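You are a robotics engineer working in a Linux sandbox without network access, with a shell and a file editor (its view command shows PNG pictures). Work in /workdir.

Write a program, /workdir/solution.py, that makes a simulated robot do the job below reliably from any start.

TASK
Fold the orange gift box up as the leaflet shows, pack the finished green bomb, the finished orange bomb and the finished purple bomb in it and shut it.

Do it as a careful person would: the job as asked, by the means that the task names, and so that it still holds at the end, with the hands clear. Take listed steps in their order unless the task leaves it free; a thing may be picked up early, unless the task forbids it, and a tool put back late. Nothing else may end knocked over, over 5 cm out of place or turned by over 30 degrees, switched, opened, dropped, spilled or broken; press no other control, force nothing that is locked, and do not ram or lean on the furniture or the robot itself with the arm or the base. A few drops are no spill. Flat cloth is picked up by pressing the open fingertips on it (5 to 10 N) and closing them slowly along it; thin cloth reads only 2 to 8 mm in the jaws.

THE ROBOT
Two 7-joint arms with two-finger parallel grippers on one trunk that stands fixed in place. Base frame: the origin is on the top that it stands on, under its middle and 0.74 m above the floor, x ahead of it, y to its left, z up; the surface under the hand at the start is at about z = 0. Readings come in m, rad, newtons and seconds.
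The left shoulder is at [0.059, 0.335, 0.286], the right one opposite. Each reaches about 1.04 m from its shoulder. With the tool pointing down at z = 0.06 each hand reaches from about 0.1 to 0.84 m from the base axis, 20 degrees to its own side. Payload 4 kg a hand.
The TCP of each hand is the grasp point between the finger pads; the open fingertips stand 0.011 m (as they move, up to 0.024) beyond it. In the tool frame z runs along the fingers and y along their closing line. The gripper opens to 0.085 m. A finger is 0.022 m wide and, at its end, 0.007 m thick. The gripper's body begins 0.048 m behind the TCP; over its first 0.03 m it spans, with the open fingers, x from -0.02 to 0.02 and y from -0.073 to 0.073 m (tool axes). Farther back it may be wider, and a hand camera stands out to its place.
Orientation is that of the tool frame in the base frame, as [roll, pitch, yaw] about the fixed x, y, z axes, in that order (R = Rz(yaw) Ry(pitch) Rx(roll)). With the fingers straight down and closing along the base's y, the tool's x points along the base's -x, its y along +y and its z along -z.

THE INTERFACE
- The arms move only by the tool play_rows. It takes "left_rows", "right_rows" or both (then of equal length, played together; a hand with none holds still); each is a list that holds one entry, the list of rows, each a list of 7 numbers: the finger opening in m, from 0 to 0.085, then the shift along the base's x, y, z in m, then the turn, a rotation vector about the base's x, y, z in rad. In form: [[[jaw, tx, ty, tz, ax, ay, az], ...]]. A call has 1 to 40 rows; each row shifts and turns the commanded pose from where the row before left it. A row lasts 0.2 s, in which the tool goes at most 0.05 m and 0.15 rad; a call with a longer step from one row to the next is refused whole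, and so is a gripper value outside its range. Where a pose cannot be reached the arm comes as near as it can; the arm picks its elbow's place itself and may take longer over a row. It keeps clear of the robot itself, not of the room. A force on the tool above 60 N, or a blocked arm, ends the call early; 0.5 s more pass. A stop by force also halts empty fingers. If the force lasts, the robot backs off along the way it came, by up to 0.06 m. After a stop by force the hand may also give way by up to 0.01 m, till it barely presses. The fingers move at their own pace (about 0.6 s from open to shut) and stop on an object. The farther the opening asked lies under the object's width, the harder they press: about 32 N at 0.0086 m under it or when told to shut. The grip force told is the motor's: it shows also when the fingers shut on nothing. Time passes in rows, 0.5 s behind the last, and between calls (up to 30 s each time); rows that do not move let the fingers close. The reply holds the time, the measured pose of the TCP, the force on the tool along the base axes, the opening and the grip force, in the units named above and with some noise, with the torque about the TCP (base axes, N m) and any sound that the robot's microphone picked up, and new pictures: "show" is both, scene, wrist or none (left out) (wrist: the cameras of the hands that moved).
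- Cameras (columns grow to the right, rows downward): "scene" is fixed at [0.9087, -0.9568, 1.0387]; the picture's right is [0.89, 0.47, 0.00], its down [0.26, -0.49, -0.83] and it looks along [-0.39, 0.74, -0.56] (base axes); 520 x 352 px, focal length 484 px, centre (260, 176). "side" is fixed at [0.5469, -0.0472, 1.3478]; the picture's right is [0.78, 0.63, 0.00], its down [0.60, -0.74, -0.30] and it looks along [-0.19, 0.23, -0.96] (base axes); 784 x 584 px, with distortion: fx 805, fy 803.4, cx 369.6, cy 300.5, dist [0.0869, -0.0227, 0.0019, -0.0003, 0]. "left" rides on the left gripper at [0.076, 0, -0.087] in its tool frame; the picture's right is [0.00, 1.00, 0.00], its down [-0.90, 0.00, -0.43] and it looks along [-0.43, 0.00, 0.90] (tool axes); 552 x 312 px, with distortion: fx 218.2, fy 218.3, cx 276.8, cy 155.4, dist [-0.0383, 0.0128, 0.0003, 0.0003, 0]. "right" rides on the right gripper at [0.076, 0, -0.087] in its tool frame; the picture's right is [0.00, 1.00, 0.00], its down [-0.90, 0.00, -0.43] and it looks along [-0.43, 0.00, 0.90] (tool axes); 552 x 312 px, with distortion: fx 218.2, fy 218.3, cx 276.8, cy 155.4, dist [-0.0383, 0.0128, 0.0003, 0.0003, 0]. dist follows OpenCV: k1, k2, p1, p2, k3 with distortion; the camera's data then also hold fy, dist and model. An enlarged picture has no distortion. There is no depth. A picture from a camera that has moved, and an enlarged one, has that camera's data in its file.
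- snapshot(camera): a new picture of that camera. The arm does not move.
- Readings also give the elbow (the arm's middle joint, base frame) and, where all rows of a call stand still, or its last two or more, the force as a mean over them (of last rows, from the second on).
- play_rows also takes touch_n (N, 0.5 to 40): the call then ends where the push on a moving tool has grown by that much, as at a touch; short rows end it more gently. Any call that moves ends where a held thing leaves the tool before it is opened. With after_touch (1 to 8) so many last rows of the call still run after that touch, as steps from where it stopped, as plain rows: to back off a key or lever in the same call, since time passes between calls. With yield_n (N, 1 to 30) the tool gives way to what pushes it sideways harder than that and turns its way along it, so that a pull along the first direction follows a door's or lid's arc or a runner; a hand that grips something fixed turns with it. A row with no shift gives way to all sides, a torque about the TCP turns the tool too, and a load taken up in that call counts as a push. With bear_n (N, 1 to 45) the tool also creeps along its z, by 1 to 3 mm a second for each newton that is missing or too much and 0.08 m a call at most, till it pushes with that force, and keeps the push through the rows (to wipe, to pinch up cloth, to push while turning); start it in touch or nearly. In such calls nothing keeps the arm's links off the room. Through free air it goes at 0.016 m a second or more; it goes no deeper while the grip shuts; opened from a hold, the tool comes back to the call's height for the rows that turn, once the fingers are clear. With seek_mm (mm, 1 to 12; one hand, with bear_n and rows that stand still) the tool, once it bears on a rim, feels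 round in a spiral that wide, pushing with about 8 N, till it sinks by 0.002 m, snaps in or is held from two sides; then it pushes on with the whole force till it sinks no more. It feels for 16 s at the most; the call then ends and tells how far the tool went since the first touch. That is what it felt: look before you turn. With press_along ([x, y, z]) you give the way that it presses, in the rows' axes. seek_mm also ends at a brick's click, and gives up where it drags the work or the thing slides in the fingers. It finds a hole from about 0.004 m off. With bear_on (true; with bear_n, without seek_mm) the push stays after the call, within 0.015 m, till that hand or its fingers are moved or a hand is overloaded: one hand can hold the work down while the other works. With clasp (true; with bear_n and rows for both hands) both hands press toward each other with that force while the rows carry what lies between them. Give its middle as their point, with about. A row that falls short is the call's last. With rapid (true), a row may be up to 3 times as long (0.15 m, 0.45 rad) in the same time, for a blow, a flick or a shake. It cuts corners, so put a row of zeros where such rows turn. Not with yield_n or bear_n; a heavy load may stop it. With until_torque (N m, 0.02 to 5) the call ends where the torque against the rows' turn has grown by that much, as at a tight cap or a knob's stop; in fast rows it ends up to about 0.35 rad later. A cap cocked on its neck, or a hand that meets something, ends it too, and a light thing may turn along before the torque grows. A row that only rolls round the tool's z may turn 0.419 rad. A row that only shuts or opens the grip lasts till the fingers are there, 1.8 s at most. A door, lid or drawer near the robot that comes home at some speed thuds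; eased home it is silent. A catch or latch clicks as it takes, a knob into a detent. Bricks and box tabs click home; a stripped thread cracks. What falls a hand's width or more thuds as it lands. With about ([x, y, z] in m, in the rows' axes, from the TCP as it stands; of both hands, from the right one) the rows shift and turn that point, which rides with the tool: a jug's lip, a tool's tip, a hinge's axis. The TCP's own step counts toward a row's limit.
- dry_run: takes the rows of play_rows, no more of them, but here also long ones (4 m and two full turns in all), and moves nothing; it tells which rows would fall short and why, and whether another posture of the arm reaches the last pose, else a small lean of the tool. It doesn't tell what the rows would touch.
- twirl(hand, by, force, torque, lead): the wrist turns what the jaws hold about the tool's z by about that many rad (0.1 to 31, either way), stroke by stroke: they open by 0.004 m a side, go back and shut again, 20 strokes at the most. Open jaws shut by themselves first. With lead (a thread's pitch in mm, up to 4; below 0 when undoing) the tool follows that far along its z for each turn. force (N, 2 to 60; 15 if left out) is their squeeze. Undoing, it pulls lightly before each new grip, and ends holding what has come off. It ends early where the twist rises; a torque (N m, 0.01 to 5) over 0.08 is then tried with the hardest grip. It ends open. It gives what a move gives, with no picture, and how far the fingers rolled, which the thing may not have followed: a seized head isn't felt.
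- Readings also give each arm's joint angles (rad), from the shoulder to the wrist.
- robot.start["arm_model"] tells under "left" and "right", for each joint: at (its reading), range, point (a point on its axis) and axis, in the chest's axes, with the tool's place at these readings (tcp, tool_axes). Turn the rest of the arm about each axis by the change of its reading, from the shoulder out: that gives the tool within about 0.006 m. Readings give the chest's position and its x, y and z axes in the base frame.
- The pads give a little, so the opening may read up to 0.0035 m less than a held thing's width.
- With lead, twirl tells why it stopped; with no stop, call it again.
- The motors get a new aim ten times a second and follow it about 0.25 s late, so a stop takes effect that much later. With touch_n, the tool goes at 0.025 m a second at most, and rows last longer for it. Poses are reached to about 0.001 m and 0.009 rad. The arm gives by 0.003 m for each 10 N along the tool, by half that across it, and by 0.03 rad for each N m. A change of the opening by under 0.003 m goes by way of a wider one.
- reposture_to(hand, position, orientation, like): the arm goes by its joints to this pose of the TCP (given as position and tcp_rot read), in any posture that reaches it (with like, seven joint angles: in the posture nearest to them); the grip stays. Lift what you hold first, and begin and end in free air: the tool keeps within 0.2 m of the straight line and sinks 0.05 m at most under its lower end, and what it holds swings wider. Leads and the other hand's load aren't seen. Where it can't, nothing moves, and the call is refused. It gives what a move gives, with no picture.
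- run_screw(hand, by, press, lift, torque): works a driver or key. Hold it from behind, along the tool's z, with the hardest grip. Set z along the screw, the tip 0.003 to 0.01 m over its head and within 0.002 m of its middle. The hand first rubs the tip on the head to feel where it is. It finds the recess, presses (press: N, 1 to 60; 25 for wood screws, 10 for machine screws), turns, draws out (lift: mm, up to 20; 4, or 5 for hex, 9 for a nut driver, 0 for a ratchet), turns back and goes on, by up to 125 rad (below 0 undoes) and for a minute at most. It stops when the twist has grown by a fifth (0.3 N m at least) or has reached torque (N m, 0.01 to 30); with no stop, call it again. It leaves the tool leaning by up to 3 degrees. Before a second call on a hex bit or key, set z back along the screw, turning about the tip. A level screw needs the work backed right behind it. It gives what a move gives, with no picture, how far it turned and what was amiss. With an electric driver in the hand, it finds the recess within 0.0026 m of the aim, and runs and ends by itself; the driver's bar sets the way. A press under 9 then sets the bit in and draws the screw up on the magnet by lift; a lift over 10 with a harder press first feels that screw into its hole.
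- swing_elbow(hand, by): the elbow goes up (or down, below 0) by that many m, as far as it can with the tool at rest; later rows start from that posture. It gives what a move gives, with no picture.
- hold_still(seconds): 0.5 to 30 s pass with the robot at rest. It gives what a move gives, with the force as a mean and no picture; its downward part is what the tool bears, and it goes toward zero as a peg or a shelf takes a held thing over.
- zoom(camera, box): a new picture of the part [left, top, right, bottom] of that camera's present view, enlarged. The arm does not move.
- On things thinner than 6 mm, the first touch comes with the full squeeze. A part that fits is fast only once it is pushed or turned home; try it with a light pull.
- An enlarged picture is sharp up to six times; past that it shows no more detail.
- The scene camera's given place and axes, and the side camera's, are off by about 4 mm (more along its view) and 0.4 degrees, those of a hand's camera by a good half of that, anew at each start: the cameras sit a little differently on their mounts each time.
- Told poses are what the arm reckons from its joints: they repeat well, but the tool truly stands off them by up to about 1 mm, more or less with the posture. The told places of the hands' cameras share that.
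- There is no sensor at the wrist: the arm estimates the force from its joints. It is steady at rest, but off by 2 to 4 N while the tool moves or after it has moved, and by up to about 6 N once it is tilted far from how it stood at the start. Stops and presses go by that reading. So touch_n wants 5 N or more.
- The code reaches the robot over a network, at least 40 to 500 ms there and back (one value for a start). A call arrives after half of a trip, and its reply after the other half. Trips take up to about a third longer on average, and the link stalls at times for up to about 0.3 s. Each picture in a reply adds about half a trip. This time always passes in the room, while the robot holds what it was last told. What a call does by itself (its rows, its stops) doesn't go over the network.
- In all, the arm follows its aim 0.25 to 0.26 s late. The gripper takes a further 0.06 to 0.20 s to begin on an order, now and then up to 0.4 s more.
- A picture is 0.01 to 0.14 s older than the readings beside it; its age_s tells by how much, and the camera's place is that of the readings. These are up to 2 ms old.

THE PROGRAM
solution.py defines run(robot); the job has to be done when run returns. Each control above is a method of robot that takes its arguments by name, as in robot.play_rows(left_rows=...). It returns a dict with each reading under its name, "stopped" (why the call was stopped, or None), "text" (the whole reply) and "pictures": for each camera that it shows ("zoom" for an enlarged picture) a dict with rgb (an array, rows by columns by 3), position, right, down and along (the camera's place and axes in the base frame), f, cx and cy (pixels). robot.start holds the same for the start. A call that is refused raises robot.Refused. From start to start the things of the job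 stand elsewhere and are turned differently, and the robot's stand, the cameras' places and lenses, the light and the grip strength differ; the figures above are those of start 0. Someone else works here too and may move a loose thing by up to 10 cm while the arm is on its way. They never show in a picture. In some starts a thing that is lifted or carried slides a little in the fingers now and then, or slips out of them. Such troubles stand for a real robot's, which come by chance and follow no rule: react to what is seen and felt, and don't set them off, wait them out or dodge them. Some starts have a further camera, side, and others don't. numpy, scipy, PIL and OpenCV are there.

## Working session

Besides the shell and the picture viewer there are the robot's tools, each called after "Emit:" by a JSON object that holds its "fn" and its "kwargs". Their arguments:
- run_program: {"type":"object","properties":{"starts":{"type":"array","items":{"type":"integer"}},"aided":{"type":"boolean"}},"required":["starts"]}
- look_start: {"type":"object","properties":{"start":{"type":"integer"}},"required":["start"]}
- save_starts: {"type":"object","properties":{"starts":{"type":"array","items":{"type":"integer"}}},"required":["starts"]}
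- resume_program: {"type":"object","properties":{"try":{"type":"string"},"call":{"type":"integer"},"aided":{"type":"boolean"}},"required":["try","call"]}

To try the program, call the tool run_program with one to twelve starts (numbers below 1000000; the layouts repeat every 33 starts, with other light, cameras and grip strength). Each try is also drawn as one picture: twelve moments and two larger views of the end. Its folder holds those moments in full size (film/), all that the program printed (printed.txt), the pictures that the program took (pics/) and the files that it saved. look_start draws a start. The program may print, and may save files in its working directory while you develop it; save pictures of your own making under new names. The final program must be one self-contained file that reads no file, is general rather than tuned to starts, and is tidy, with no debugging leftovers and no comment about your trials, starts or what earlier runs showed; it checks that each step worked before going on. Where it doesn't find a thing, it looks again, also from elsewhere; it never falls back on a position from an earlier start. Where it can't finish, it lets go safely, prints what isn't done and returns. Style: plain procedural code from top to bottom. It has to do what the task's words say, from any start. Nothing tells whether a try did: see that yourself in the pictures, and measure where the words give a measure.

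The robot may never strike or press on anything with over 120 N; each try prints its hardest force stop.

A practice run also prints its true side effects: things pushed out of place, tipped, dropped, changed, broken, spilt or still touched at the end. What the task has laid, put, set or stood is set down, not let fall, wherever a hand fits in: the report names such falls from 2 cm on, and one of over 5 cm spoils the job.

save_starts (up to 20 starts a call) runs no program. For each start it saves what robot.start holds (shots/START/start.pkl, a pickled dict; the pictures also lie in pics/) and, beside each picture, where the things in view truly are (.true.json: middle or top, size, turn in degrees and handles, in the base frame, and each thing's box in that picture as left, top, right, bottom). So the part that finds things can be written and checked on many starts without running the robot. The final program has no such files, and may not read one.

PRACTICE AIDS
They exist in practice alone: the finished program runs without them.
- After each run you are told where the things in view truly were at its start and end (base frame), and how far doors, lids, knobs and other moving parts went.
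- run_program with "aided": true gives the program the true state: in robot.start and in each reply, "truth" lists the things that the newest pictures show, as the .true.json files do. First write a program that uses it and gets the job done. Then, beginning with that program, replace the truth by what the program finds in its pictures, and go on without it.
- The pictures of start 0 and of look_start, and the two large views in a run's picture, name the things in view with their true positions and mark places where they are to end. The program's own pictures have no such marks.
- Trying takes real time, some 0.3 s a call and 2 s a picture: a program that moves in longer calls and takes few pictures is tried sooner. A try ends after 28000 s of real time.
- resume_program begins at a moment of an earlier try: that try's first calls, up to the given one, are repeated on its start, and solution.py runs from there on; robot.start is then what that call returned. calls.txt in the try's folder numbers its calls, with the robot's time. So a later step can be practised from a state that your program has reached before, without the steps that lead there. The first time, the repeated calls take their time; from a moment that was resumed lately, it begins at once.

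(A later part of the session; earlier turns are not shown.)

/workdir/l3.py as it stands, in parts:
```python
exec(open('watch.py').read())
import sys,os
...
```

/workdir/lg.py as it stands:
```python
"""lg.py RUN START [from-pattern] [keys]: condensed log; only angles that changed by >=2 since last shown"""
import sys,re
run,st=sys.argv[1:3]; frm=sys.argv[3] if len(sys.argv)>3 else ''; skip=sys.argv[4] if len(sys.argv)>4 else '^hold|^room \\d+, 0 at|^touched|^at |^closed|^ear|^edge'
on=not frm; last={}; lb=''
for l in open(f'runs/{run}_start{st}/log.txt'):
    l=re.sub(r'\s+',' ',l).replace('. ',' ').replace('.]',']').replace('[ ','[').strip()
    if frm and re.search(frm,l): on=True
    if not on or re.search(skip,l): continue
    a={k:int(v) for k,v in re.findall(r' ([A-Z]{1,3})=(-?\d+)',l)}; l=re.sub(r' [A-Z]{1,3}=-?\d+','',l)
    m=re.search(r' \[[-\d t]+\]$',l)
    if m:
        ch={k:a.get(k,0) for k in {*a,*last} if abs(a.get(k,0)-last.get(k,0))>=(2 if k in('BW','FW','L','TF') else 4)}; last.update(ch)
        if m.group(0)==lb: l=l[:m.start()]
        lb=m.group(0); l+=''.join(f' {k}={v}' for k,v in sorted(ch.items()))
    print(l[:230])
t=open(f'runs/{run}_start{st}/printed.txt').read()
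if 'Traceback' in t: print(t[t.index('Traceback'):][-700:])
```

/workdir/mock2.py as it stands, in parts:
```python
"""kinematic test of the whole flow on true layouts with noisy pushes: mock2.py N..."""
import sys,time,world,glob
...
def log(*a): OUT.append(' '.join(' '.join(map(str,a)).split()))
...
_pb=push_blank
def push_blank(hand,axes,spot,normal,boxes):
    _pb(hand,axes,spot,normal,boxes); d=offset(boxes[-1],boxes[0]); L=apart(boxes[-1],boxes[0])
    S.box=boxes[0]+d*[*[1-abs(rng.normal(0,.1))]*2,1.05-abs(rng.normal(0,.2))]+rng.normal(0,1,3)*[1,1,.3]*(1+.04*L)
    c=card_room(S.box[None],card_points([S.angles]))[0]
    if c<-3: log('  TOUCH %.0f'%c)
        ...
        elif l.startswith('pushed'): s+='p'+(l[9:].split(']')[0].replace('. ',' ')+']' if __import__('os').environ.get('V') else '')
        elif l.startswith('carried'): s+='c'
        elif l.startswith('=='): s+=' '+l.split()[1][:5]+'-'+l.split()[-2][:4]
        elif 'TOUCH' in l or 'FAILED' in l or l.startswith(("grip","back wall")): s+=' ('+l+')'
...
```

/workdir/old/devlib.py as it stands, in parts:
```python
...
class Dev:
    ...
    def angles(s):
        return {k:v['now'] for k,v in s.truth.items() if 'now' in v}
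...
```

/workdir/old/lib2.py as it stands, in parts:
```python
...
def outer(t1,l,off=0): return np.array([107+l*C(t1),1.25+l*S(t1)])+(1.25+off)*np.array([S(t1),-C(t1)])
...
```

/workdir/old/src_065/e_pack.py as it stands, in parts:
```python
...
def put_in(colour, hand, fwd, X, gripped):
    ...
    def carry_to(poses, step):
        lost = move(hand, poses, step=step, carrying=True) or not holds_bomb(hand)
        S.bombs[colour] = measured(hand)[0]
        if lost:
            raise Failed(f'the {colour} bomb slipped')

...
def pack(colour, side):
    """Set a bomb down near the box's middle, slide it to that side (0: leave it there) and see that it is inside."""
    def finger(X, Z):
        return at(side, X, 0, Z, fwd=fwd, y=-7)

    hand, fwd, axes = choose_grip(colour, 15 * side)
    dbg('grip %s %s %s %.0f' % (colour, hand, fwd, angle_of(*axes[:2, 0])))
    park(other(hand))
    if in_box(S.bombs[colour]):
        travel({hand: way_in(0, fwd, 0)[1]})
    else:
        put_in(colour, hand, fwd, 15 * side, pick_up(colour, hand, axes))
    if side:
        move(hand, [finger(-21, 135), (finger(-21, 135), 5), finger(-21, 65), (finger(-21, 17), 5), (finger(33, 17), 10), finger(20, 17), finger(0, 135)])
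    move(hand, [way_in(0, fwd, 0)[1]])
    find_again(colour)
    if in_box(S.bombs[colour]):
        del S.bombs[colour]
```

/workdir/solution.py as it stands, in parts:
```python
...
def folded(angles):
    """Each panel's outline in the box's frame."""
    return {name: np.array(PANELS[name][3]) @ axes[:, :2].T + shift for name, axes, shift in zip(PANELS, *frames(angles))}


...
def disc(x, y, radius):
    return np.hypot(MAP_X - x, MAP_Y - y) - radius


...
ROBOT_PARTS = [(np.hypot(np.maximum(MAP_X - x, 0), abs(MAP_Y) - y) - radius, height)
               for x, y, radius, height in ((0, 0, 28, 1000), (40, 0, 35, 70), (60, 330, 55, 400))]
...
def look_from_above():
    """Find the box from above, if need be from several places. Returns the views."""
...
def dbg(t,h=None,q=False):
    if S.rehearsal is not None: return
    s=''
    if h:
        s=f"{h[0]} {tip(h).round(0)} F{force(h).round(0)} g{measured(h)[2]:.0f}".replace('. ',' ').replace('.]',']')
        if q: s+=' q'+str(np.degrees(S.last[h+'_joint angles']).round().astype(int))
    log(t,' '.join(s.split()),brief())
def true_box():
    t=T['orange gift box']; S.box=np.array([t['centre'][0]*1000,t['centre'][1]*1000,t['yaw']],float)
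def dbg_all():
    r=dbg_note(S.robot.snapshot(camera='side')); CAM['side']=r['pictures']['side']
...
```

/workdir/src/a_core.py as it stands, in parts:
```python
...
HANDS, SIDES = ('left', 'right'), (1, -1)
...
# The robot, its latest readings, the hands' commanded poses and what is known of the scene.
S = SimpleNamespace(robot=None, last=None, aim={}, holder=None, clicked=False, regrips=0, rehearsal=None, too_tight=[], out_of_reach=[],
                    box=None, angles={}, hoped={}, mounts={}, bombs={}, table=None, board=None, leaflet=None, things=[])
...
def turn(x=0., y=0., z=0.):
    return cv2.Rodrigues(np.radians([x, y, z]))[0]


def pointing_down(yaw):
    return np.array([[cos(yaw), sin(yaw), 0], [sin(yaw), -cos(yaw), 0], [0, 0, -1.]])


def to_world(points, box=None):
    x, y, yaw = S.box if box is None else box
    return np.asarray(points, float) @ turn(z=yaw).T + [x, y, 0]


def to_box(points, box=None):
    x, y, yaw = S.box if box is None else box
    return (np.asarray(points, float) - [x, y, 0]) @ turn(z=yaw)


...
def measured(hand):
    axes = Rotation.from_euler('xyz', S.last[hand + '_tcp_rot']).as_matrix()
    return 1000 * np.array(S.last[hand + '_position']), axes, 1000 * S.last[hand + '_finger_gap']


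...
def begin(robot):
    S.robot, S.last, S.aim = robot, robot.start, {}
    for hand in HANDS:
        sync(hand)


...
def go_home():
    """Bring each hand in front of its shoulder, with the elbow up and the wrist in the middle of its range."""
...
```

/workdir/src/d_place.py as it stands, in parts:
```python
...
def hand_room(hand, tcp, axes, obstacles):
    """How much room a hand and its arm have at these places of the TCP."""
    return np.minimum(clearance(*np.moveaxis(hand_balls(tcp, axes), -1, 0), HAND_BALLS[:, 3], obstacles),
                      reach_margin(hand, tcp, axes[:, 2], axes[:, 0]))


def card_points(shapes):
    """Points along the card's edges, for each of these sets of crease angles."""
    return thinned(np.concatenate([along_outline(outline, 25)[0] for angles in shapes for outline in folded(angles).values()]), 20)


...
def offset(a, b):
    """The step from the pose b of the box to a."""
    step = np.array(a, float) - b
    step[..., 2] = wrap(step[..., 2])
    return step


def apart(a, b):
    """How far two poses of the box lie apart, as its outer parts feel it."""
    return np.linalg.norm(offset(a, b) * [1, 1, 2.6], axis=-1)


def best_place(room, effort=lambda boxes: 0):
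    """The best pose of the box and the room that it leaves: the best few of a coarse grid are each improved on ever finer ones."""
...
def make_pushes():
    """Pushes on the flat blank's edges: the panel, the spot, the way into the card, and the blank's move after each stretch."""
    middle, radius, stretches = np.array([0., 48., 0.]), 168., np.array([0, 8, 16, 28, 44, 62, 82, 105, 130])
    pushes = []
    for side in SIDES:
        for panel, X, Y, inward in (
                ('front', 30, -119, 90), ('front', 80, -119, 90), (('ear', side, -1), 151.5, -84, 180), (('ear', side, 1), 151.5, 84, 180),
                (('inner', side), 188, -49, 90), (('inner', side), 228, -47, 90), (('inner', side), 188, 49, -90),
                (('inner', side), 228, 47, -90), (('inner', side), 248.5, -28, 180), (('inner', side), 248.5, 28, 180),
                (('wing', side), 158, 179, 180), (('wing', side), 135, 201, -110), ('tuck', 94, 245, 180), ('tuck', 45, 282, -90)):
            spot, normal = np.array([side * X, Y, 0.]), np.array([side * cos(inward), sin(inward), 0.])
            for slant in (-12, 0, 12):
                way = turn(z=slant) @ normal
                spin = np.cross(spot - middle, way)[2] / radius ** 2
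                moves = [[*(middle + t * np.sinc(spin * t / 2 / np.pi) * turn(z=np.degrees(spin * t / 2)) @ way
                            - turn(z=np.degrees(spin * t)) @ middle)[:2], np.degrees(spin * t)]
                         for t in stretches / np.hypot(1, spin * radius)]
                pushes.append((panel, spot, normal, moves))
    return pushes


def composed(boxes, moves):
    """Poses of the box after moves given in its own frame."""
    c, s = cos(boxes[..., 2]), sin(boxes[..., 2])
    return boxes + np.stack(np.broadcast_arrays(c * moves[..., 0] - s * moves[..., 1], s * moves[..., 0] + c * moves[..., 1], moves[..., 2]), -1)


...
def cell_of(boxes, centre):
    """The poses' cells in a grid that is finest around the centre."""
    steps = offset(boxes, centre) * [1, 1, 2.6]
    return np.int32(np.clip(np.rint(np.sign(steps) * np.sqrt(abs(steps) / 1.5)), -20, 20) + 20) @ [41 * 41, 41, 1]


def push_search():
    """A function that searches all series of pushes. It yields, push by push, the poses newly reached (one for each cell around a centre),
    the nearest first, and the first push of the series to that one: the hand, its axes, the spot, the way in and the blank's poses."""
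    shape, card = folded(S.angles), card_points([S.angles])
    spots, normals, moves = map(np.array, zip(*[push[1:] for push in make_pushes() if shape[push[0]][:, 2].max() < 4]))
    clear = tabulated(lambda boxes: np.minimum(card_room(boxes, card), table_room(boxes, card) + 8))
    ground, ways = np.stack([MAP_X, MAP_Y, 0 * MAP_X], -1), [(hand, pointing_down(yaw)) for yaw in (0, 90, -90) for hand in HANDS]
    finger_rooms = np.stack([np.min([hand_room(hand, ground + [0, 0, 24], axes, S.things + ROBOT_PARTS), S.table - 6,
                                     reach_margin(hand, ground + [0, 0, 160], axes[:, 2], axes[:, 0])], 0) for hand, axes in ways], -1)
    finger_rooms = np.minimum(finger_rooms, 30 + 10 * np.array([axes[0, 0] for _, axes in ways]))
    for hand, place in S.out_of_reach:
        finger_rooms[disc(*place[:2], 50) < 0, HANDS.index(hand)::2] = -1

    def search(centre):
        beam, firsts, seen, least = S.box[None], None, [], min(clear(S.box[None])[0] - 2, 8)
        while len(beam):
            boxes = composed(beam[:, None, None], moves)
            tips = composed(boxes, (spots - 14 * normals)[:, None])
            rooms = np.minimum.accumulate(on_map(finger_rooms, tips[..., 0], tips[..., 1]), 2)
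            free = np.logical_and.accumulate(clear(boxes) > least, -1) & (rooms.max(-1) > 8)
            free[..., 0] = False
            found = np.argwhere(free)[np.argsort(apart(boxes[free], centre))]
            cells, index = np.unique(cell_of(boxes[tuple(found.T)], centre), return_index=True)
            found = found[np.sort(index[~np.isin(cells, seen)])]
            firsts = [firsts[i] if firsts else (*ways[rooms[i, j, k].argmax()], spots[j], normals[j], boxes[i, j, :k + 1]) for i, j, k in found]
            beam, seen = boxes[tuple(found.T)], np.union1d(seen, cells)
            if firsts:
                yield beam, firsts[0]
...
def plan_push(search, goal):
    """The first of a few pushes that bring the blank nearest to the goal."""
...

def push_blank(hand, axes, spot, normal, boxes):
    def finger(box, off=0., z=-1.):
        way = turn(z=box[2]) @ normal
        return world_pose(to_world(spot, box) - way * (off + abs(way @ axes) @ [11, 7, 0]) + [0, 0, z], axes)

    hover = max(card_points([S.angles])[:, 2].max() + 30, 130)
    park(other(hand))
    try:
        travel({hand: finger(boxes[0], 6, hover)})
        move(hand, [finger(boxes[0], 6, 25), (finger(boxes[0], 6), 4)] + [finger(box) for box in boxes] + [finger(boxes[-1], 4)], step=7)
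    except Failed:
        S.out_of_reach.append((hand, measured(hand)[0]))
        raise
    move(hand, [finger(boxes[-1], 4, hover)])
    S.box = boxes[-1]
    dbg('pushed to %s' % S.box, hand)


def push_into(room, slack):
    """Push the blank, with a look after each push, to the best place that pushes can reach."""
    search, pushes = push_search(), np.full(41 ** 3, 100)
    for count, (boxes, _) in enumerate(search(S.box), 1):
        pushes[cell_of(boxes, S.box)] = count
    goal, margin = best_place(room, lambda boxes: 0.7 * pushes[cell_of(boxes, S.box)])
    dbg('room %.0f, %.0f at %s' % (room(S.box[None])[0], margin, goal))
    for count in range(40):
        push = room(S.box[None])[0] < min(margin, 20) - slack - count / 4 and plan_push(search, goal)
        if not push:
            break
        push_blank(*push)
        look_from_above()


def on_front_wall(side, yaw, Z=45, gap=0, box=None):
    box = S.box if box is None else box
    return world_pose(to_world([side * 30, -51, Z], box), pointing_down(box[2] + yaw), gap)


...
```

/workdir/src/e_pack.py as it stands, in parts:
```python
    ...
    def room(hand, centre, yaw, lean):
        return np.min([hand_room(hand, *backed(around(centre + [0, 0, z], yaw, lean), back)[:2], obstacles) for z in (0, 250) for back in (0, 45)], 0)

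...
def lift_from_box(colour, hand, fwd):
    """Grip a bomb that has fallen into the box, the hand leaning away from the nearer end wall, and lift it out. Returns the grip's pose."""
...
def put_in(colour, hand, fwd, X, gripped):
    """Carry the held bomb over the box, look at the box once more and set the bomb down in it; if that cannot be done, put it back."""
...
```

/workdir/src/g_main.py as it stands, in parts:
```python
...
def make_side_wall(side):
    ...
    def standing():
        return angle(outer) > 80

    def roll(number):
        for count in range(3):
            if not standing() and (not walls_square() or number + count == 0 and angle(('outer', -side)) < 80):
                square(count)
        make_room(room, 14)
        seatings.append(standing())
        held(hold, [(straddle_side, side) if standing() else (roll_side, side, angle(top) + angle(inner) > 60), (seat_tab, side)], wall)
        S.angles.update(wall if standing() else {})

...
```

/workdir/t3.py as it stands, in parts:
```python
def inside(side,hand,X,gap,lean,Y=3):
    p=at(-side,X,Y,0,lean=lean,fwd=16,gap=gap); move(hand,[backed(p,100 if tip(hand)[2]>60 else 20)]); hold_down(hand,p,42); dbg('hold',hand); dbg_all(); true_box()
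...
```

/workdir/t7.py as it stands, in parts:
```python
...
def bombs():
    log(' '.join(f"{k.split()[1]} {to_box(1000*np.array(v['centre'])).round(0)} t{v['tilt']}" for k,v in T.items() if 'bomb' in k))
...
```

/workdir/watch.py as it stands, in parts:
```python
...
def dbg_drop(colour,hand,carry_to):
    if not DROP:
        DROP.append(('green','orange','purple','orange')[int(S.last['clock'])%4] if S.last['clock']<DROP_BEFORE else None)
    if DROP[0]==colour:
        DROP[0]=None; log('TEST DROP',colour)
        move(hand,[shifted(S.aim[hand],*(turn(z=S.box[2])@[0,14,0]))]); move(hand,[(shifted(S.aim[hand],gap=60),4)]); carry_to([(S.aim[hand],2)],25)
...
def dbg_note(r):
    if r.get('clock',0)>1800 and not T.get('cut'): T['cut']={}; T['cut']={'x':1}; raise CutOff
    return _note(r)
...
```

```bash
cd /workdir; ls runs | grep -E '^04[5-8]' | tr '\n' ' '; for f in runs/047_start*/log.txt; do echo $f; head -24 $f | cut -c1-200; done 2>/dev/null | head -90; ls old; grep -l -i drag *.py old/* -r | head -20
```

```text
045_start7 046_start2 047_start10 047_start15 047_start2 048_start18 048_start23 048_start25 048_start28 048_start30 048_start7 runs/047_start10/log.txt
home l [ 310 -399 310] F[-1 0 -1] g85 q[ -9 3 -9 102 0 76 0] [182 -135 119] 
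home r [-266 -78 310] F[ 0 -2 -0] g85 q[ -6 2 -6 102 0 76 0] [182 -135 119] 
touch l [40 41 4] F[1 0 1] g81 [182 -135 119] 
press l [40 41 4] F[0 3 4] g81 [182 -135 119] 
drag [ 198. -140.  116.] l [41 40 4] F[1 3 5] g81 [191 -135 118] 
drag [ 222. -149.  112.] l [41 40 4] F[1 3 6] g81 [205 -135 118] 
drag [ 261. -162.  104.] l [41 40 4] F[1 3 6] g81 [227 -135 123] 
press l [40 40 4] F[2 3 9] g82 [227 -135 123] 
drag [ 277. -168.  102.] l [40 42 4] F[2 7 9] g82 [239 -137 125] 
drag [ 300. -176.   97.] l [40 41 3] F[ 1 5 10] g83 [257 -139 128] 
drag [ 340. -190.   90.] l [40 42 3] F[0 5 6] g83 [284 -144 132] 
drag [ 340. -190.  120.] l [40 37 3] F[ 2 -1 6] g83 [272 -158 138] 
drag [ 250. -190.  120.] l [39 37 3] F[-1 -2 6] g82 [210 -168 138] 
drag [ 250. -100.   60.] l [38 38 4] F[-4 -1 8] g82 [216 -109 130] 
  STOP stopped in row 3 (left hand): the held thing left the tool; the commanded pose is now the measured one 
end  [216 -109 130] 
runs/047_start15/log.txt
home l [629 141 310] F[-2 -1 0] g85 q[ 2 2 2 102 0 76 1] [275 -306 68] 
home r [ 17 -106 310] F[-1 0 -1] g85 q[ 12 2 13 103 -1 76 1] [275 -306 68] 
touch l [40 39 4] F[-1 -0 0] g85 [275 -306 68] 
press l [41 40 3] F[-2 0 2] g81 [275 -305 68] 
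drag [ 282. -294.   70.] l [41 40 3] F[-2 1 -1] g81 [276 -303 68] 
drag [ 291. -277.   74.] l [41 40 3] F[-3 1 0] g81 [277 -301 68] 
drag [ 308. -248.   79.] l [41 40 3] F[-1 2 0] g81 [278 -299 68] 
press l [40 40 3] F[-0 2 5] g81 [278 -299 68] 
drag [ 314. -236.   81.] l [38 40 3] F[-4 -0 5] g80 [281 -296 69] 
drag [ 324. -219.   84.] l [39 40 3] F[-3 2 6] g80 [288 -288 70] 
drag [ 340. -190.   90.] l [39 40 3] F[-4 3 4] g80 [301 -275 72] 
drag [ 340. -190.  120.] l [40 37 3] F[ 0 -1 7] g80 [311 -287 83] 
drag [ 250. -190.  120.] l [39 37 2] F[-1 -1 6] g80 [257 -292 89] 
drag [ 250. -100.   60.] l [39 39 2] F[-4 -1 7] g80 [197 -217 58] 
end  [197 -215 58] 
runs/047_start2/log.txt
home l [ 602 -205 310] F[-1 -1 2] g85 q[ 5 2 6 102 0 76 1] [229 -287 95] 
home r [ -56 -147 310] F[-0 -0 1] g85 q[ 12 2 13 102 0 76 1] [229 -287 95] 
touch l [39 41 3] F[-0 0 3] g80 [229 -287 95] 
press l [39 40 3] F[-1 1 4] g81 [229 -287 95] 
drag [ 240. -277.   94.] l [40 41 3] F[-1 1 5] g81 [236 -282 94] 
drag [ 257. -263.   94.] l [39 41 3] F[-1 2 5] g81 [247 -276 94] 
drag [ 284. -238.   92.] l [40 41 3] F[-1 2 4] g81 [265 -265 93] 
press l [40 41 3] F[-1 3 8] g82 [265 -264 93] 
drag [ 296. -229.   92.] l [39 41 3] F[-2 3 8] g82 [274 -260 93] 
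drag [ 312. -214.   91.] l [38 41 3] F[-3 4 9] g82 [287 -252 93] 
drag [ 340. -190.   90.] l [38 40 3] F[-3 3 8] g82 [309 -238 92] 
drag [ 340. -190.  120.] l [40 36 3] F[ 0 -2 9] g83 [309 -247 99] 
drag [ 250. -190.  120.] l [38 35 2] F[-2 -2 8] g82 [251 -256 102] 
drag [ 250. -100.   60.] l [40 38 3] F[-3 -1 9] g83 [229 -186 85] 
  STOP stopped in row 3 (left hand): the held thing left the tool; the commanded pose is now the measured one 
end  [229 -186 85] 
060
d_fold_045.py
devlib.py
e1.py
e2.py
e3.py
e4.py
e5.py
e6.py
f_shut_043.py
f_shut_045.py
f_shut_057.py
lib2.py
src_061
src_064
src_065
src_066
t.py
t8.py
```

```bash
cd /workdir; cat src/e_pack.py; python3 lg.py 066 190 | cut -c1-170 | tail -50; python3 lg.py 066 179 | cut -c1-200 | tail -48
```

```text
# ---------------------------------------------------------------- packing

def around_bomb(centre, axes, gap):
    """The pose with the pads' ends just past a bomb's middle."""
    return world_pose(centre + 3.5 * axes[:, 2], axes, gap)


def way_in(X, fwd, gap):
    """The poses that bring a bomb down over the front wall and onto the box's floor."""
    axes = at(1, 0, 0, 0, fwd=fwd)[1]
    return [around_bomb(to_world([X, Y, Z]), axes, gap) for Y, Z in ((-45, 280), (-45, 205), (-8, 138), (-3, 62), (-3, 27))]


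def reach_in(fwd):
    move(arm(1), way_in(0, fwd, 50))


def room_at_bomb(hand, centre, axes, obstacles=()):
    tall = [thing for thing in S.things if thing[1] > 100] + ROBOT_PARTS
    return min(hand_room(hand, *around_bomb(centre + [0, 0, z], axes, 50)[:2], [*tall, *obstacles]) for z in (0, 120, 245))


def packing_room():
    """The room to reach into the box with hands that get at the bombs, the box being well clear of these."""
    def clear_of_bombs(boxes):
        return clearance(*placed_at(card, boxes), 0, 0, around)

    card, outside = card_points([S.angles]), [centre for centre in S.bombs.values() if not in_box(centre)]
    around, able = [(disc(*centre[:2], 75), 1) for centre in outside], set()
    for centre in outside:
        margins = {hand: max(room_at_bomb(hand, centre, pointing_down(yaw)) for yaw in range(0, 360, 30)) for hand in HANDS}
        able.add(tuple(hand for hand in HANDS if margins[hand] >= min(20, max(margins.values()))))
    return all_of([any_of([room_for([(reach_in, fwd)], [S.angles], hand) for hand in hands for fwd in (0, 20)]) for hands in able]
                  + [room_within([(clear_of_bombs,)])])


def box_obstacles():
    """The open box's tray and lid, each as a map of distances and a height."""
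    X, Y, _ = np.moveaxis(to_box(np.stack([MAP_X, MAP_Y, 0 * MAP_X], -1)), -1, 0)
    return [(distance_from((abs(X) < 110) & (Y > front) & (Y < back)), height) for front, back, height in ((-55, 55, 72), (0, 105, 230))]


def choose_grip(colour, X):
    """The hand, its lean and its axes at the bomb that suit both the picking and the putting."""
    def worth(choice):
        hand, fwd, axes = choice
        putting = way_in(X, fwd, 50)
        room = min([40, room_at_bomb(hand, centre, axes, box)] + [hand_room(hand, *pose[:2], S.things + ROBOT_PARTS) for pose in putting]
                   + [np.linalg.norm(centre + y * axes[:, 1] - place) - 25 for y in (-43, 43) for place in neighbours])
        swing = abs(split(hand, around_bomb(centre, axes, 50))[1] - split(hand, putting[0])[1])
        return room - 0.5 * fwd - 0.03 * swing - 0.01 * abs(centre[1] - SHOULDER[hand][1])

    centre, neighbours = S.bombs[colour], [place for name, place in S.bombs.items() if name != colour]
    box = [] if in_box(centre) else box_obstacles()
    return max(((hand, fwd, turn(z=yaw) @ at(1, 0, 0, 0, fwd=fwd)[1]) for hand in HANDS for fwd in (0, 10, 20) for yaw in range(-180, 180, 10)), key=worth)


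def holds_bomb(hand):
    return 46 < measured(hand)[2] < 60 and S.last[hand + '_grip_force'] > 1.5


def in_box(centre):
    X, Y, _ = to_box(centre)
    return abs(X) < 100 and abs(Y) < 48


def find_again(colour):
    """Look for a bomb from above; returns its tilt and the heading of its top.

    The orange one hardly shows against the card: if it was let go in or over the box and is not clearly seen elsewhere, it lies in it."""
    last, lies = S.bombs[colour], [(None, 0, 0, 0.68 if in_box(S.bombs[colour]) else 0.45)]
    for x, y in [(last[0] + 60, last[1])] + [(440, 0), (300, 280), (300, -280)] * (not in_box(last)):
        views = views_from_above(x, y)
        centre, fit = seek_bomb(views, colour, last)
        if colour == 'orange' and fit < 0.45:
            centre, fit = seek_orange_in_box(views) or (centre, fit)
        dbg_bomb(colour, centre, fit)
        if fit > 0.3 and in_box(centre):
            lies.append((centre, 0, 0, 1))
        elif fit > -0.1 and not in_box(centre) and not (in_box(last) and last[2] < 60):
            views = views_from_above(centre[0] + 60, centre[1])
            lies.append(seek_lie(views, colour, seek_bomb(views, colour, centre)[0]))
            dbg_bomb(colour, lies[-1][0], lies[-1][3])
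            dbg_log('lie', lies[-1][1:3])
        if lies[-1][3] > 0.72:
            break
    centre, tilt, heading, _ = max(lies, key=lambda lie: lie[3])
    if centre is None and not in_box(last):
        raise Failed(f'the {colour} bomb is not to be seen')
    S.bombs[colour] = last if centre is None else centre
    note_things()
    return tilt, heading


def close_on_bomb(hand, gap):
    """Close the fingers from this opening, in small steps, until they press lightly. Tells whether they then hold a bomb."""
    move(hand, [(shifted(S.aim[hand], gap=gap), 4)])
    while S.last[hand + '_grip_force'] < 3.8 and gap > 44:
        gap -= 1.1 - S.last[hand + '_grip_force'] / 5
        move(hand, [shifted(S.aim[hand], gap=gap), (shifted(S.aim[hand], gap=gap), 2)])
        dbg('closed %s at %.1f' % (S.last[hand + '_grip_force'], gap), hand)
    return holds_bomb(hand)


def stand_up(colour):
    """Grip a fallen bomb across its axis, turn it toward upright as far as the hand can lean, and set it down on a free spot."""
    def around(centre, yaw, lean, gap=50):
        axes = turn(z=yaw) @ turn(y=-lean) @ pointing_down(0)
        return around_bomb(centre + 4.5 * axes[:, 2], axes, gap)

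    def room(hand, centre, yaw, lean):
        return np.min([hand_room(hand, *backed(around(centre + [0, 0, z], yaw, lean), back)[:2], obstacles) for z in (0, 250) for back in (0, 45)], 0)

    def worths(goal_yaw):
        margin = np.min([free, room(hand, spots, goal_yaw, end), room(hand, spots, goal_yaw, 0)], 0)
        return np.minimum(margin, 25) - 0.03 * np.linalg.norm(spots - centre, axis=1) - 0.03 * abs(wrap(goal_yaw - yaw))

    (tilt, heading), centre = find_again(colour), S.bombs[colour]
    if not tilt:
        return
    obstacles = [thing for thing in S.things if on_map(thing[0], *centre[:2]) > 0] + box_obstacles() + ROBOT_PARTS
    grips = [(hand, heading + 90 - 90 * way, lean, np.clip(lean + way * tilt, -45, 55)) for hand in HANDS for way in SIDES for lean in range(-45, 56, 10)]
    hand, yaw, lean, end = max(grips, key=lambda grip: min(room(grip[0], centre, *grip[1:3]), 12) + 0.25 * abs(grip[3] - grip[2]) - 0.02 * abs(grip[3]))
    if room(hand, centre, yaw, lean) < -40:
        raise Failed(f'no hand gets at the fallen {colour} bomb')
    spots = lattice(range(120, 600, 20), range(-600, 601, 20), [31])
    free = np.min([on_map(distance, *spots.T[:2]) for distance in (S.table, S.board, *(thing[0] for thing in obstacles))], 0) - 42
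    goal_yaw = max(range(0, 360, 15), key=lambda goal_yaw: worths(goal_yaw).max())
    start = around(centre, yaw, lean, 80)
    dbg_log('stand', hand, yaw, lean, end, room(hand, centre, yaw, lean), goal_yaw, worths(goal_yaw).max(), spots[worths(goal_yaw).argmax()])
    park(other(hand))
    travel({hand: high(backed(start, 45))})
    move(hand, [backed(start, 45), (start, 6)])
    if not close_on_bomb(hand, 57):
        raise Failed(f'the fallen {colour} bomb was not gripped')
    goal = around(spots[worths(goal_yaw).argmax()], goal_yaw, end, S.aim[hand][2])
    move(hand, [(shifted(S.aim[hand], dz=15), 3), high(S.aim[hand])])
    travel({hand: high(goal)})
    if holds_bomb(hand):
        S.bombs[colour], opened = goal[0], shifted(goal, gap=goal[2] + 12)
        move(hand, [shifted(goal, dz=20), (goal, 4), (opened, 6), (backed(opened, 45), 4), high(backed(opened, 45))])


def pick_up(colour, hand, axes):
    """Home in on a bomb, close on it gently and lift it. Returns the pose in which it was gripped."""
    first = S.bombs[colour]
    travel({hand: around_bomb(first + [0, 0, 245], axes, 72)})
    for height in (170, 60):
        for _ in range(3):
            aimed = S.bombs[colour]
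            move(hand, [around_bomb(aimed + [0, 0, height], axes, 72)])
            centre, fit = seek_bomb([take_view(hand)], colour, aimed)
            dbg_bomb(colour, centre, fit)
            if fit < 0.35 or np.linalg.norm(centre - first) > 25:
                raise Failed(f'the {colour} bomb is no longer where it was')
            S.bombs[colour] = centre
            if np.linalg.norm(centre - aimed) < 10:
                break
    move(hand, [around_bomb(centre + [0, 0, 45], axes, 72), (around_bomb(centre, axes, 72), 5), (around_bomb(centre, axes, 57), 3)])
    holding, gripped = close_on_bomb(hand, 54.5), S.aim[hand]
    if not holding or move(hand, [(shifted(gripped, dz=15), 3), shifted(gripped, dz=115)], carrying=True):
        raise Failed(f'the {colour} bomb was not picked up')
    return gripped


def lift_from_box(colour, hand, fwd):
    """Grip a bomb that has fallen into the box, the hand leaning away from the nearer end wall, and lift it out. Returns the grip's pose."""
    centre = S.bombs[colour]
    pose = around_bomb(centre, at(1, 0, 0, 0, lean=-0.4 * to_box(centre)[0], fwd=fwd)[1], 62)
    move(hand, [backed(pose, 110), backed(pose, 35)])
    if touch(hand, pose, 9) and measured(hand)[0][2] > pose[0][2] + 3 or not close_on_bomb(hand, 55):
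        raise Failed(f'the {colour} bomb was not gripped in the box')
    gripped = S.aim[hand]
    if move(hand, [(backed(gripped, 15), 3), backed(gripped, 110), way_in(0, fwd, gripped[2])[1]], carrying=True):
        raise Failed(f'the {colour} bomb slipped')
    return gripped


def put_in(colour, hand, fwd, X, gripped):
    """Carry the held bomb over the box, look at the box once more and set the bomb down in it; if that cannot be done, put it back."""
    def carry_to(poses, step):
        lost = move(hand, poses, step=step, carrying=True) or not holds_bomb(hand)
        S.bombs[colour], S.regrips = measured(hand)[0], 2 * lost
        if lost:
            raise Failed(f'the {colour} bomb slipped')

    gap = gripped[2]
    try:
        carry_to([high(gripped)] + way_in(X, fwd, gap)[:2], 35)
        look([hand])
        dbg_drop(colour, hand, carry_to)
        path = way_in(X, fwd, gap)
        carry_to([path[2], path[3], (path[4], 6)], 25)
    except Failed:
        if holds_bomb(hand):
            carry_to([high(S.aim[hand]), high(gripped), shifted(gripped, dz=15), (gripped, 3)], 25)
        raise
    dbg('down', hand)
    move(hand, [(shifted(path[4], gap=gap + 6), 3), shifted(path[2], gap=gap + 6)])


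def pack(colour, side):
    """Set a bomb down near the box's middle, slide it to that side (0: leave it there) and see that it is inside.

    One that has fallen in by itself is taken up again and set down properly, if the fingers fit around it."""
    def finger(X, Z):
        return at(side, X, 0, Z, fwd=fwd, y=-7)

    hand, fwd, axes = choose_grip(colour, 15 * side)
    dbg('grip %s %s %s %.0f' % (colour, hand, fwd, angle_of(*axes[:2, 0])))
    park(other(hand))
    if not in_box(S.bombs[colour]):
        put_in(colour, hand, fwd, 15 * side, pick_up(colour, hand, axes))
    else:
        travel({hand: way_in(0, fwd, 0)[1]})
        if S.regrips and S.bombs[colour][2] < 60 and abs(to_box(S.bombs[colour])[0]) < 64:
            S.regrips -= 1
            put_in(colour, hand, fwd, 15 * side, lift_from_box(colour, hand, fwd))
    if side:
        move(hand, [finger(-21, 135), (finger(-21, 135), 5), finger(-21, 65), (finger(-21, 17), 5), (finger(33, 17), 10), finger(20, 17), finger(0, 135)])
    move(hand, [way_in(0, fwd, 0)[1]])
    find_again(colour)
    if in_box(S.bombs[colour]):
        del S.bombs[colour]
pushed to [205.5 -200.8 95.3] l [188 -65 130] F[-0 2 -2] g0 [205 -216 94]
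#111 look 0.96 t=1328 err[0.5 0.6 -0.3]
pushed to [261.6 -250.3 64.9] l [229 63 130] F[-1 3 -0] g0 [262 -252 66]
#113 look 0.99 t=1350 err[-0 0.2 -0.3]
pushed to [205.1 -204 93.3] l [189 -64 131] F[1 2 -2] g0 [204 -220 92]
#115 look 0.96 t=1372 err[0.3 0.2 -0.1]
pushed to [270.2 -240.5 65.5] l [189 66 131] F[-1 2 -1] g0 [272 -244 69]
#117 look 0.94 t=1396 err[0.4 0.3 -0.3]
pushed to [227.8 -206.2 90.3] l [189 -64 129] F[1 3 -1] g0 [227 -217 89]
#119 look 0.99 t=1420 err[-0 0.2 0.1]
pushed to [272.1 -235 66.8] r [228 64 130] F[0 -2 1] g0 [276 -237 69]
#121 look 0.96 t=1448 err[0.3 -0.1 -0.5]
pushed to [243.9 -207 84.8] l [188 -65 131] F[1 2 -2] g0 [243 -215 84]
#123 look 0.97 t=1470 err[0.3 -0.1 -0.2]
pushed to [218.8 -199.5 96.2] l [227 -62 129] F[1 1 -2] g0 [217 -206 95]
#125 look 0.98 t=1490 err[0.3 0.5 -0.3]
pushed to [287.7 -235.3 59.3] l [229 63 131] F[-1 1 -2] g0 [283 -251 61]
#127 look 0.97 t=1514 err[0.6 0.4 -0.4]
untwisted left [28.5 26.8 -52.3 66.2 21 96.1 -75.4] [59.6 19.6 2.5 67.2 -0.9 93.4 -57.3]
#129 look 0.96 t=1526 err[0.6 -0.1 -0.5]
#130 look 1.00 t=1534 err[0.3 -2.4 -0.5]
#132 look 0.96 t=1552 err[0 -0.3 -0.4]/21/23/23
== creasing the back wall [280 -250 61 t23] BW=23
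room -26, 18 at [295 -217 56.5]
#134 look 0.97 t=1552 err[-0 -0.3 -0.4]
back wall (175, 38, 30) -1 [1, -1]
#135 look 0.92 t=1568 err[-0.7 -3.9 -0.5]/0
stood r [112 229 110] F[-1 -2 1] g0 [284 -254 61] BW=76 L=3 LLW=-30
held r [51 10 23] F[-0 0 9] g0 [285 -255 61] BW=156 L=0 LBE=-53 RBE=-53
untwisted right [-12.8 13 -88.6 110.8 10.6 78.5 -19.2] [56.4 -2.7 -7.4 102 -0.6 90.2 -3.1]
#137 look 0.91 t=1643 err[0 0.2 -0.1]/95/1 E++=-26/-29 E-+=-26/-29
== standing the back wall up BW=95 LBE=-29 RBE=-29
room -48, 26 at [237.5 -203 89.5]
FAILED standing the front wall up: there is no room for the next step
#139 look 0.95 t=1678 err[-0.2 -0 0.1]
== standing the front wall up
room -46, 26 at [240 -203 89.5]
FAILED standing the front wall up: there is no room for the next step
#141 look 0.97 t=1709 err[-0 -0 0.1]
== standing the front wall up
room -48, 26 at [235 -206 89.5]
FAILED standing the front wall up: there is no room for the next step
#143 look 0.95 t=1738 err[-0 0.1 0.1]
== standing the front wall up
room -48, 26 at [235 -206 89.5]
FAILED standing the front wall up: there is no room for the next step
#145 look 0.96 t=1768 err[-0 0 0.1]
== standing the front wall up
end
clock 1787.0 {'green': array([362., 53., 38]), 'orange': array([429., 112., 38]), 'purple': array([497., 172., 38])}
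#98 look 0.97 t=1100 err[-0.2 0.6 0.1]
#99 look 0.97 t=1110 err[-0.5 1 -0.3]
rolled l [99 -12 32] F[-0 -0 -2] g20 [271 312 69] BW=88 RIW=61 ROW=90 RWT=100
down l [107 -11 34] F[1 5 28] g8 [271 313 69] RIW=109 RWT=71
down l [107 -11 24] F[2 4 24] g8 RIW=100 RWT=81
SOUND heard: click
down l [108 -11 14] F[3 3 23] g8 RIW=96
pressed l [102 -11 70] F[-3 1 9] g0 [271 314 69] RFE=89 RIW=91 RWT=88
#101 look 0.92 t=1156 err[-1 0 0.3] O+=57/90 T+=112/89 I+=7/90
== rolling a side wall [271 312 69]
#103 look 0.93 t=1156 err[-1 0.1 0.3]
#104 look 0.91 t=1166 err[-1.1 0.1 -0.1]
rolled l [100 -11 33] F[-0 -0 -2] g19 [271 313 69]
down l [106 -11 33] F[-2 6 26] g8 [272 314 69]
down l [106 -11 24] F[1 5 26] g8
down l [107 -12 15] F[-1 4 26] g8 [272 315 69]
pressed l [103 -11 70] F[-2 1 12] g0
#106 look 0.94 t=1208 err[-1.5 0.2 0.3] O+=57/90 T+=112/90 I+=0/89
== rolling a side wall [272 314 69]
#108 look 0.92 t=1208 err[-1.6 0.2 0.3]
#109 look 0.88 t=1218 err[-1.7 0.3 -0.2]
rolled l [100 -10 33] F[1 -1 -2] g19 [272 316 69]
down l [106 -10 33] F[0 5 26] g8
down l [107 -11 23] F[1 4 25] g8 [272 317 69]
down l [107 -10 15] F[2 4 25] g8
pressed l [102 -11 70] F[-2 1 10] g0 [272 318 69]
#111 look 0.94 t=1258 err[-1.1 0.1 0.2] O+=57/90 T+=112/89 I+=0/90
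== rolling a side wall [272 316 69]
#113 look 0.92 t=1258 err[-1.2 0 0.2]
#114 look 0.89 t=1268 err[-1.1 0.1 -0.3]
rolled l [100 -11 33] F[1 0 -2] g19 [272 318 69]
down l [106 -10 33] F[-0 5 27] g8
down l [106 -11 23] F[0 3 24] g8 [273 318 69]
down l [107 -11 15] F[1 4 28] g8 [273 319 69]
pressed l [102 -11 70] F[-1 2 10] g0
#116 look 0.94 t=1310 err[-0.6 0.2 0.1] O+=57/90 T+=112/90 I+=0/89
== rolling a side wall [272 318 69]
#118 look 0.92 t=1310 err[-0.6 0.2 0.1]
#119 look 0.89 t=1321 err[-0.5 0.1 -0.3]
rolled l [100 -10 33] F[2 -0 -2] g19 [273 320 69]
down l [106 -10 33] F[-1 5 28] g8
down l [106 -10 23] F[1 3 27] g8
down l [107 -10 15] F[2 6 27] g8 [273 321 69]
pressed l [102 -10 70] F[-3 2 12] g0
#121 look 0.93 t=1362 err[-0.7 -0.1 0.2] O+=57/90 T+=109/91 I+=8/89
== rolling a side wall
end
clock 1385.7 {'green': array([-70., -154., 38]), 'orange': array([-114., -234., 38]), 'purple': array([-156., -313., 38])}
```

```bash
cd /workdir; python3 - <<'E'
import re
def sub(f,a,b):
    s=open(f).read(); assert s.count(a)==1,(f,a,s.count(a)); open(f,'w').write(s.replace(a,b))
f='src/d_place.py'
sub(f,'''    """Pushes on the flat blank's edges: the panel, the spot, the way into the card, and the blank's move after each stretch."""
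''','''    """Pushes on the flat blank's edges: the panel, the spot, the way in, the blank's move after each stretch, and the finger's share more."""
''')
sub(f,'''                pushes.append((panel, spot, normal, moves))
    return pushes
''','''                pushes.append((panel, spot, normal, moves, 1))
    return pushes


def make_drags():
    """The same for a fingertip that presses on a flat panel: it slides over the card, which follows it a good half of the way."""
    ways = [turn(z=heading)[:, 0] for heading in range(0, 360, 45)]
    return [(panel, [side * X, Y, 0] - 10 * way, way, np.outer([0, 6, 12, 19, 26, 34, 42, 51, 60], way), 1.75) for side in SIDES for way in ways
            for panel, X, Y in ((('inner', side), 212, 0), ('front', 45, -85), ('back', 45, 85), ('lid', 45, 168))]
''')
sub(f,'''and the finger's share more."""''','''and the finger's in proportion."""''')
sub(f,'''def push_search():
    """A function that searches all series of pushes. It yields, push by push, the poses newly reached (one for each cell around a centre),
    the nearest first, and the first push of the series to that one: the hand, its axes, the spot, the way in and the blank's poses."""
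    shape, card = folded(S.angles), card_points([S.angles])
    spots, normals, moves = map(np.array, zip(*[push[1:] for push in make_pushes() if shape[push[0]][:, 2].max() < 4]))
''','''def push_search(pushes):
    """A function that searches all series of these pushes. It yields, push by push, the poses newly reached (one for each cell around
    a centre), the nearest first, and the first push of the series to that one, as push_blank takes it."""
    shape, card = folded(S.angles), card_points([S.angles])
    spots, normals, moves, gains = map(np.array, zip(*[push[1:] for push in pushes if shape[push[0]][:, 2].max() < 4]))
''')
sub(f,'''            boxes = composed(beam[:, None, None], moves)
            tips = composed(boxes, (spots - 14 * normals)[:, None])
''','''            boxes, strokes = (composed(beam[:, None, None], steps) for steps in (moves, moves * gains[:, None, None]))
            tips = composed(strokes, (spots - 14 * normals)[:, None])
''')
sub(f,'''spots[j], normals[j], boxes[i, j, :k + 1]) for i, j, k in found]''','''spots[j], normals[j], strokes[i, j, :k + 1], boxes[i, j, k])
                      for i, j, k in found]''')
sub(f,'''def push_blank(hand, axes, spot, normal, boxes):
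''','''def push_blank(hand, axes, spot, normal, boxes, result):
    """Move a fingertip as that spot of the blank would move through these poses."""
''')
sub(f,'''    S.box = boxes[-1]
    dbg('pushed to''','''    S.box = result
    dbg('pushed to''')
s=open(f).read(); a=s.index('def push_into'); b=s.index('def on_front_wall')
open(f,'w').write(s[:a]+'''def push_into(room, slack):
    """Push the blank, with a look after each push, to the best place that it can reach; where a few pushes do not do, drag it as well."""
    for means, counts in ((make_pushes(), range(5)), (make_pushes() + make_drags(), range(36))):
        search, pushes = push_search(means), np.full(41 ** 3, 100)
        for count, (boxes, _) in enumerate(search(S.box), 1):
            pushes[cell_of(boxes, S.box)] = count
        goal, margin = best_place(room, lambda boxes: 0.7 * pushes[cell_of(boxes, S.box)])
        dbg('room %.0f, %.0f at %s' % (room(S.box[None])[0], margin, goal))
        for count in counts:
            push = room(S.box[None])[0] < min(margin, 20) - slack - count / 4 and plan_push(search, goal)
            if not push:
                break
            push_blank(*push)
            look_from_above()
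        if room(S.box[None])[0] > np.clip(margin, 0, 20) - slack - 3:
            break


'''+s[b:])
sub('src/g_main.py',"S.angles.update(wall if standing() else {})","S.angles.update(wall if standing() or S.clicked else {})")
f='src/e_pack.py'
s=open(f).read(); a=s.index('def lift_from_box'); b=s.index('def put_in'); open(f,'w').write(s[:a]+s[b:])
sub(f,"S.bombs[colour], S.regrips = measured(hand)[0], 2 * lost","S.bombs[colour] = measured(hand)[0]")
sub(f,"        dbg_drop(colour, hand, carry_to)\n","")
sub(f,''' and see that it is inside.

    One that has fallen in by itself is taken up again and set down properly, if the fingers fit around it."""''',''' and see that it is inside."""''')
sub(f,'''        if S.regrips and S.bombs[colour][2] < 60 and abs(to_box(S.bombs[colour])[0]) < 64:
            S.regrips -= 1
            put_in(colour, hand, fwd, 15 * side, lift_from_box(colour, hand, fwd))
''','')
sub('src/a_core.py',' regrips=0,','')
s=open('watch.py').read(); open('watch.py','w').write(s[:s.index('DROP=[]')])
sub('mock2.py','''def push_blank(hand,axes,spot,normal,boxes):
    _pb(hand,axes,spot,normal,boxes); d=offset(boxes[-1],boxes[0]); L=apart(boxes[-1],boxes[0])''','''def push_blank(hand,axes,spot,normal,boxes,res):
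    _pb(hand,axes,spot,normal,boxes,res); d=offset(res,boxes[0]); L=apart(res,boxes[0])
    if apart(res,boxes[-1])>1: log('dragged')''')
sub('mock2.py',"elif l.startswith('carried'): s+='c'","elif l.startswith('carried'): s+='c'\n        elif l.startswith('dragged'): s+='D'")
E
cat > t_drag.py <<'E'
def run(robot):
    begin(robot); dbg_note(robot.start); go_home(); dbg_all(); true_box()
    S.table=-disc(300,0,900); S.things=[(disc(0,0,-1000),1)]
    D=make_drags()
    for i,k in ((5,8),(34,8),(55,5),(28,8)):
        panel,spot,way,moves,gain=D[i]; p=to_world(spot); hand='left' if p[1]>0 else 'right'
        m=max((hand_room(h,p+[0,0,24],pointing_down(0),ROBOT_PARTS),h) for h in HANDS)
        log(panel,spot,way,m,'from',S.box)
        if m[0]<5: continue
        push_blank(m[1],pointing_down(0),spot,way,composed(S.box,moves[:k+1]*gain),composed(S.box,moves[k]))
        dbg_all(); want=S.box; true_box(); log('want',want,'got',S.box,S.last['clock'])
E
./mk.sh watch.py; cp solution.py /tmp/sol_dev.py; (mkdir -p /tmp/m; cp mock*.py world.py tables.json /tmp/m/; cp solution.py /tmp/m/; ln -sfn /workdir/shots /tmp/m/shots; ln -sfn /workdir/runs /tmp/m/runs; cd /tmp/m; nohup python3 mock2.py 25 30 14 18 28 29 > m1.txt 2>&1 &) ; ./mk.sh watch.py t_drag.py
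```

```text
(no output)
```

Emit:
{"fn": "run_program", "kwargs": {"starts": [2], "aided": true}}

```text
start 2: the program ran to its end; ended at 50 s after 14 calls; force stops 0; side effects: none; picture: runs/067_start2/film.png
truly, at the start (base frame, m): orange gift box middle [0.229, -0.287, 0.001], turned 95.0 degrees; finished green bomb middle [0.176, 0.159, 0.038], turned -68.0 degrees; orange gift box inside top [0.225, -0.287, 0.003], turned 95.0 degrees; finished orange bomb middle [0.264, 0.177, 0.038], turned -90.0 degrees; finished purple bomb middle [0.352, 0.196, 0.038], turned -73.0 degrees; orange gift box left front ear middle [0.323, -0.406, 0.001], turned to -0.0 degrees (shut 90.0, open 0.0); gift board middle [0.264, 0.177, 0.006], turned -78.0 degrees; orange gift box front wall middle [0.314, -0.28, 0.001], turned to 0.0 degrees (shut 90.0, open 0.0); orange gift box left outer wall middle [0.24, -0.428, 0.001], turned to -0.0 degrees (shut 90.0, open 0.0); orange gift box left wall top middle [0.243, -0.465, 0.001], turned to -0.0 degrees (shut 90.0, open 0.0); orange gift box right front ear middle [0.302, -0.154, 0.001], turned to -0.0 degrees (shut 90.0, open 0.0); orange gift box right inner wall middle [0.212, -0.073, 0.001], turned to -0.0 degrees (shut 90.0, open 0.0); orange gift box left inner wall middle [0.246, -0.501, 0.001], turned to -0.0 degrees (shut 90.0, open 0.0); orange gift box right wall top middle [0.214, -0.109, 0.001], turned to -0.0 degrees (shut 90.0, open 0.0); orange gift box left back ear middle [0.155, -0.42, 0.001], turned to 0.0 degrees (shut 90.0, open 0.0); orange gift box right outer wall middle [0.217, -0.146, 0.001], turned to -0.0 degrees (shut 90.0, open 0.0)
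truly, at the end (base frame, m): orange gift box middle [0.209, -0.182, 0.001], turned 98.0 degrees; finished green bomb middle [0.176, 0.159, 0.038], turned -68.0 degrees; orange gift box inside top [0.206, -0.182, 0.003], turned 98.0 degrees; finished orange bomb middle [0.264, 0.177, 0.038], turned -90.0 degrees; finished purple bomb middle [0.352, 0.196, 0.038], turned -73.0 degrees; orange gift box right inner wall middle [0.181, 0.031, 0.001], turned to 0.2 degrees (shut 90.0, open 0.0); orange gift box right wall top middle [0.186, -0.005, 0.001], turned to -0.2 degrees (shut 90.0, open 0.0); orange gift box right outer wall middle [0.191, -0.041, 0.001], turned to 0.0 degrees (shut 90.0, open 0.0); orange gift box right back ear middle [0.11, -0.067, 0.001], turned to 0.0 degrees (shut 90.0, open 0.0); orange gift box right front ear middle [0.276, -0.045, 0.001], turned to 0.1 degrees (shut 90.0, open 0.0); gift board middle [0.264, 0.177, 0.006], turned -78.0 degrees; orange gift box right lid wing middle [0.025, -0.082, 0.001], turned to 0.0 degrees (shut 90.0, open 0.0); orange gift box back wall middle [0.125, -0.193, 0.001], turned to -0.0 degrees (shut 90.0, open 0.0); orange gift box front wall middle [0.294, -0.17, 0.001], turned to 0.0 degrees (shut 90.0, open 0.0); orange gift box lid middle [0.041, -0.204, 0.001], turned to 0.0 degrees (shut 90.0, open 0.0); orange gift box left inner wall middle [0.238, -0.394, 0.001], turned to 0.0 degrees (shut 90.0, open 0.0)
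truly, parts that move: orange gift box left front ear turns from 90 (shut) to 0 (open) degrees: -0 at the start, -0 to -0 on the way, 0 at the end; orange gift box front wall turns from 90 (shut) to 0 (open) degrees: 0 at the start, 0 to 0 on the way, 0 at the end; orange gift box left outer wall turns from 90 (shut) to 0 (open) degrees: -0 at the start, -0 to -0 on the way, 0 at the end; orange gift box left wall top turns from 90 (shut) to 0 (open) degrees: -0 at the start, -0 to -0 on the way, 0 at the end; orange gift box right front ear turns from 90 (shut) to 0 (open) degrees: -0 at the start, -0 to 0.1 on the way, 0.1 at the end; orange gift box right inner wall turns from 90 (shut) to 0 (open) degrees: -0 at the start, -0 to 0.2 on the way, 0.2 at the end; orange gift box left inner wall turns from 90 (shut) to 0 (open) degrees: -0 at the start, -0 to -0 on the way, 0 at the end; orange gift box right wall top turns from 90 (shut) to 0 (open) degrees: -0 at the start, -0.2 to -0 on the way, -0.2 at the end
```

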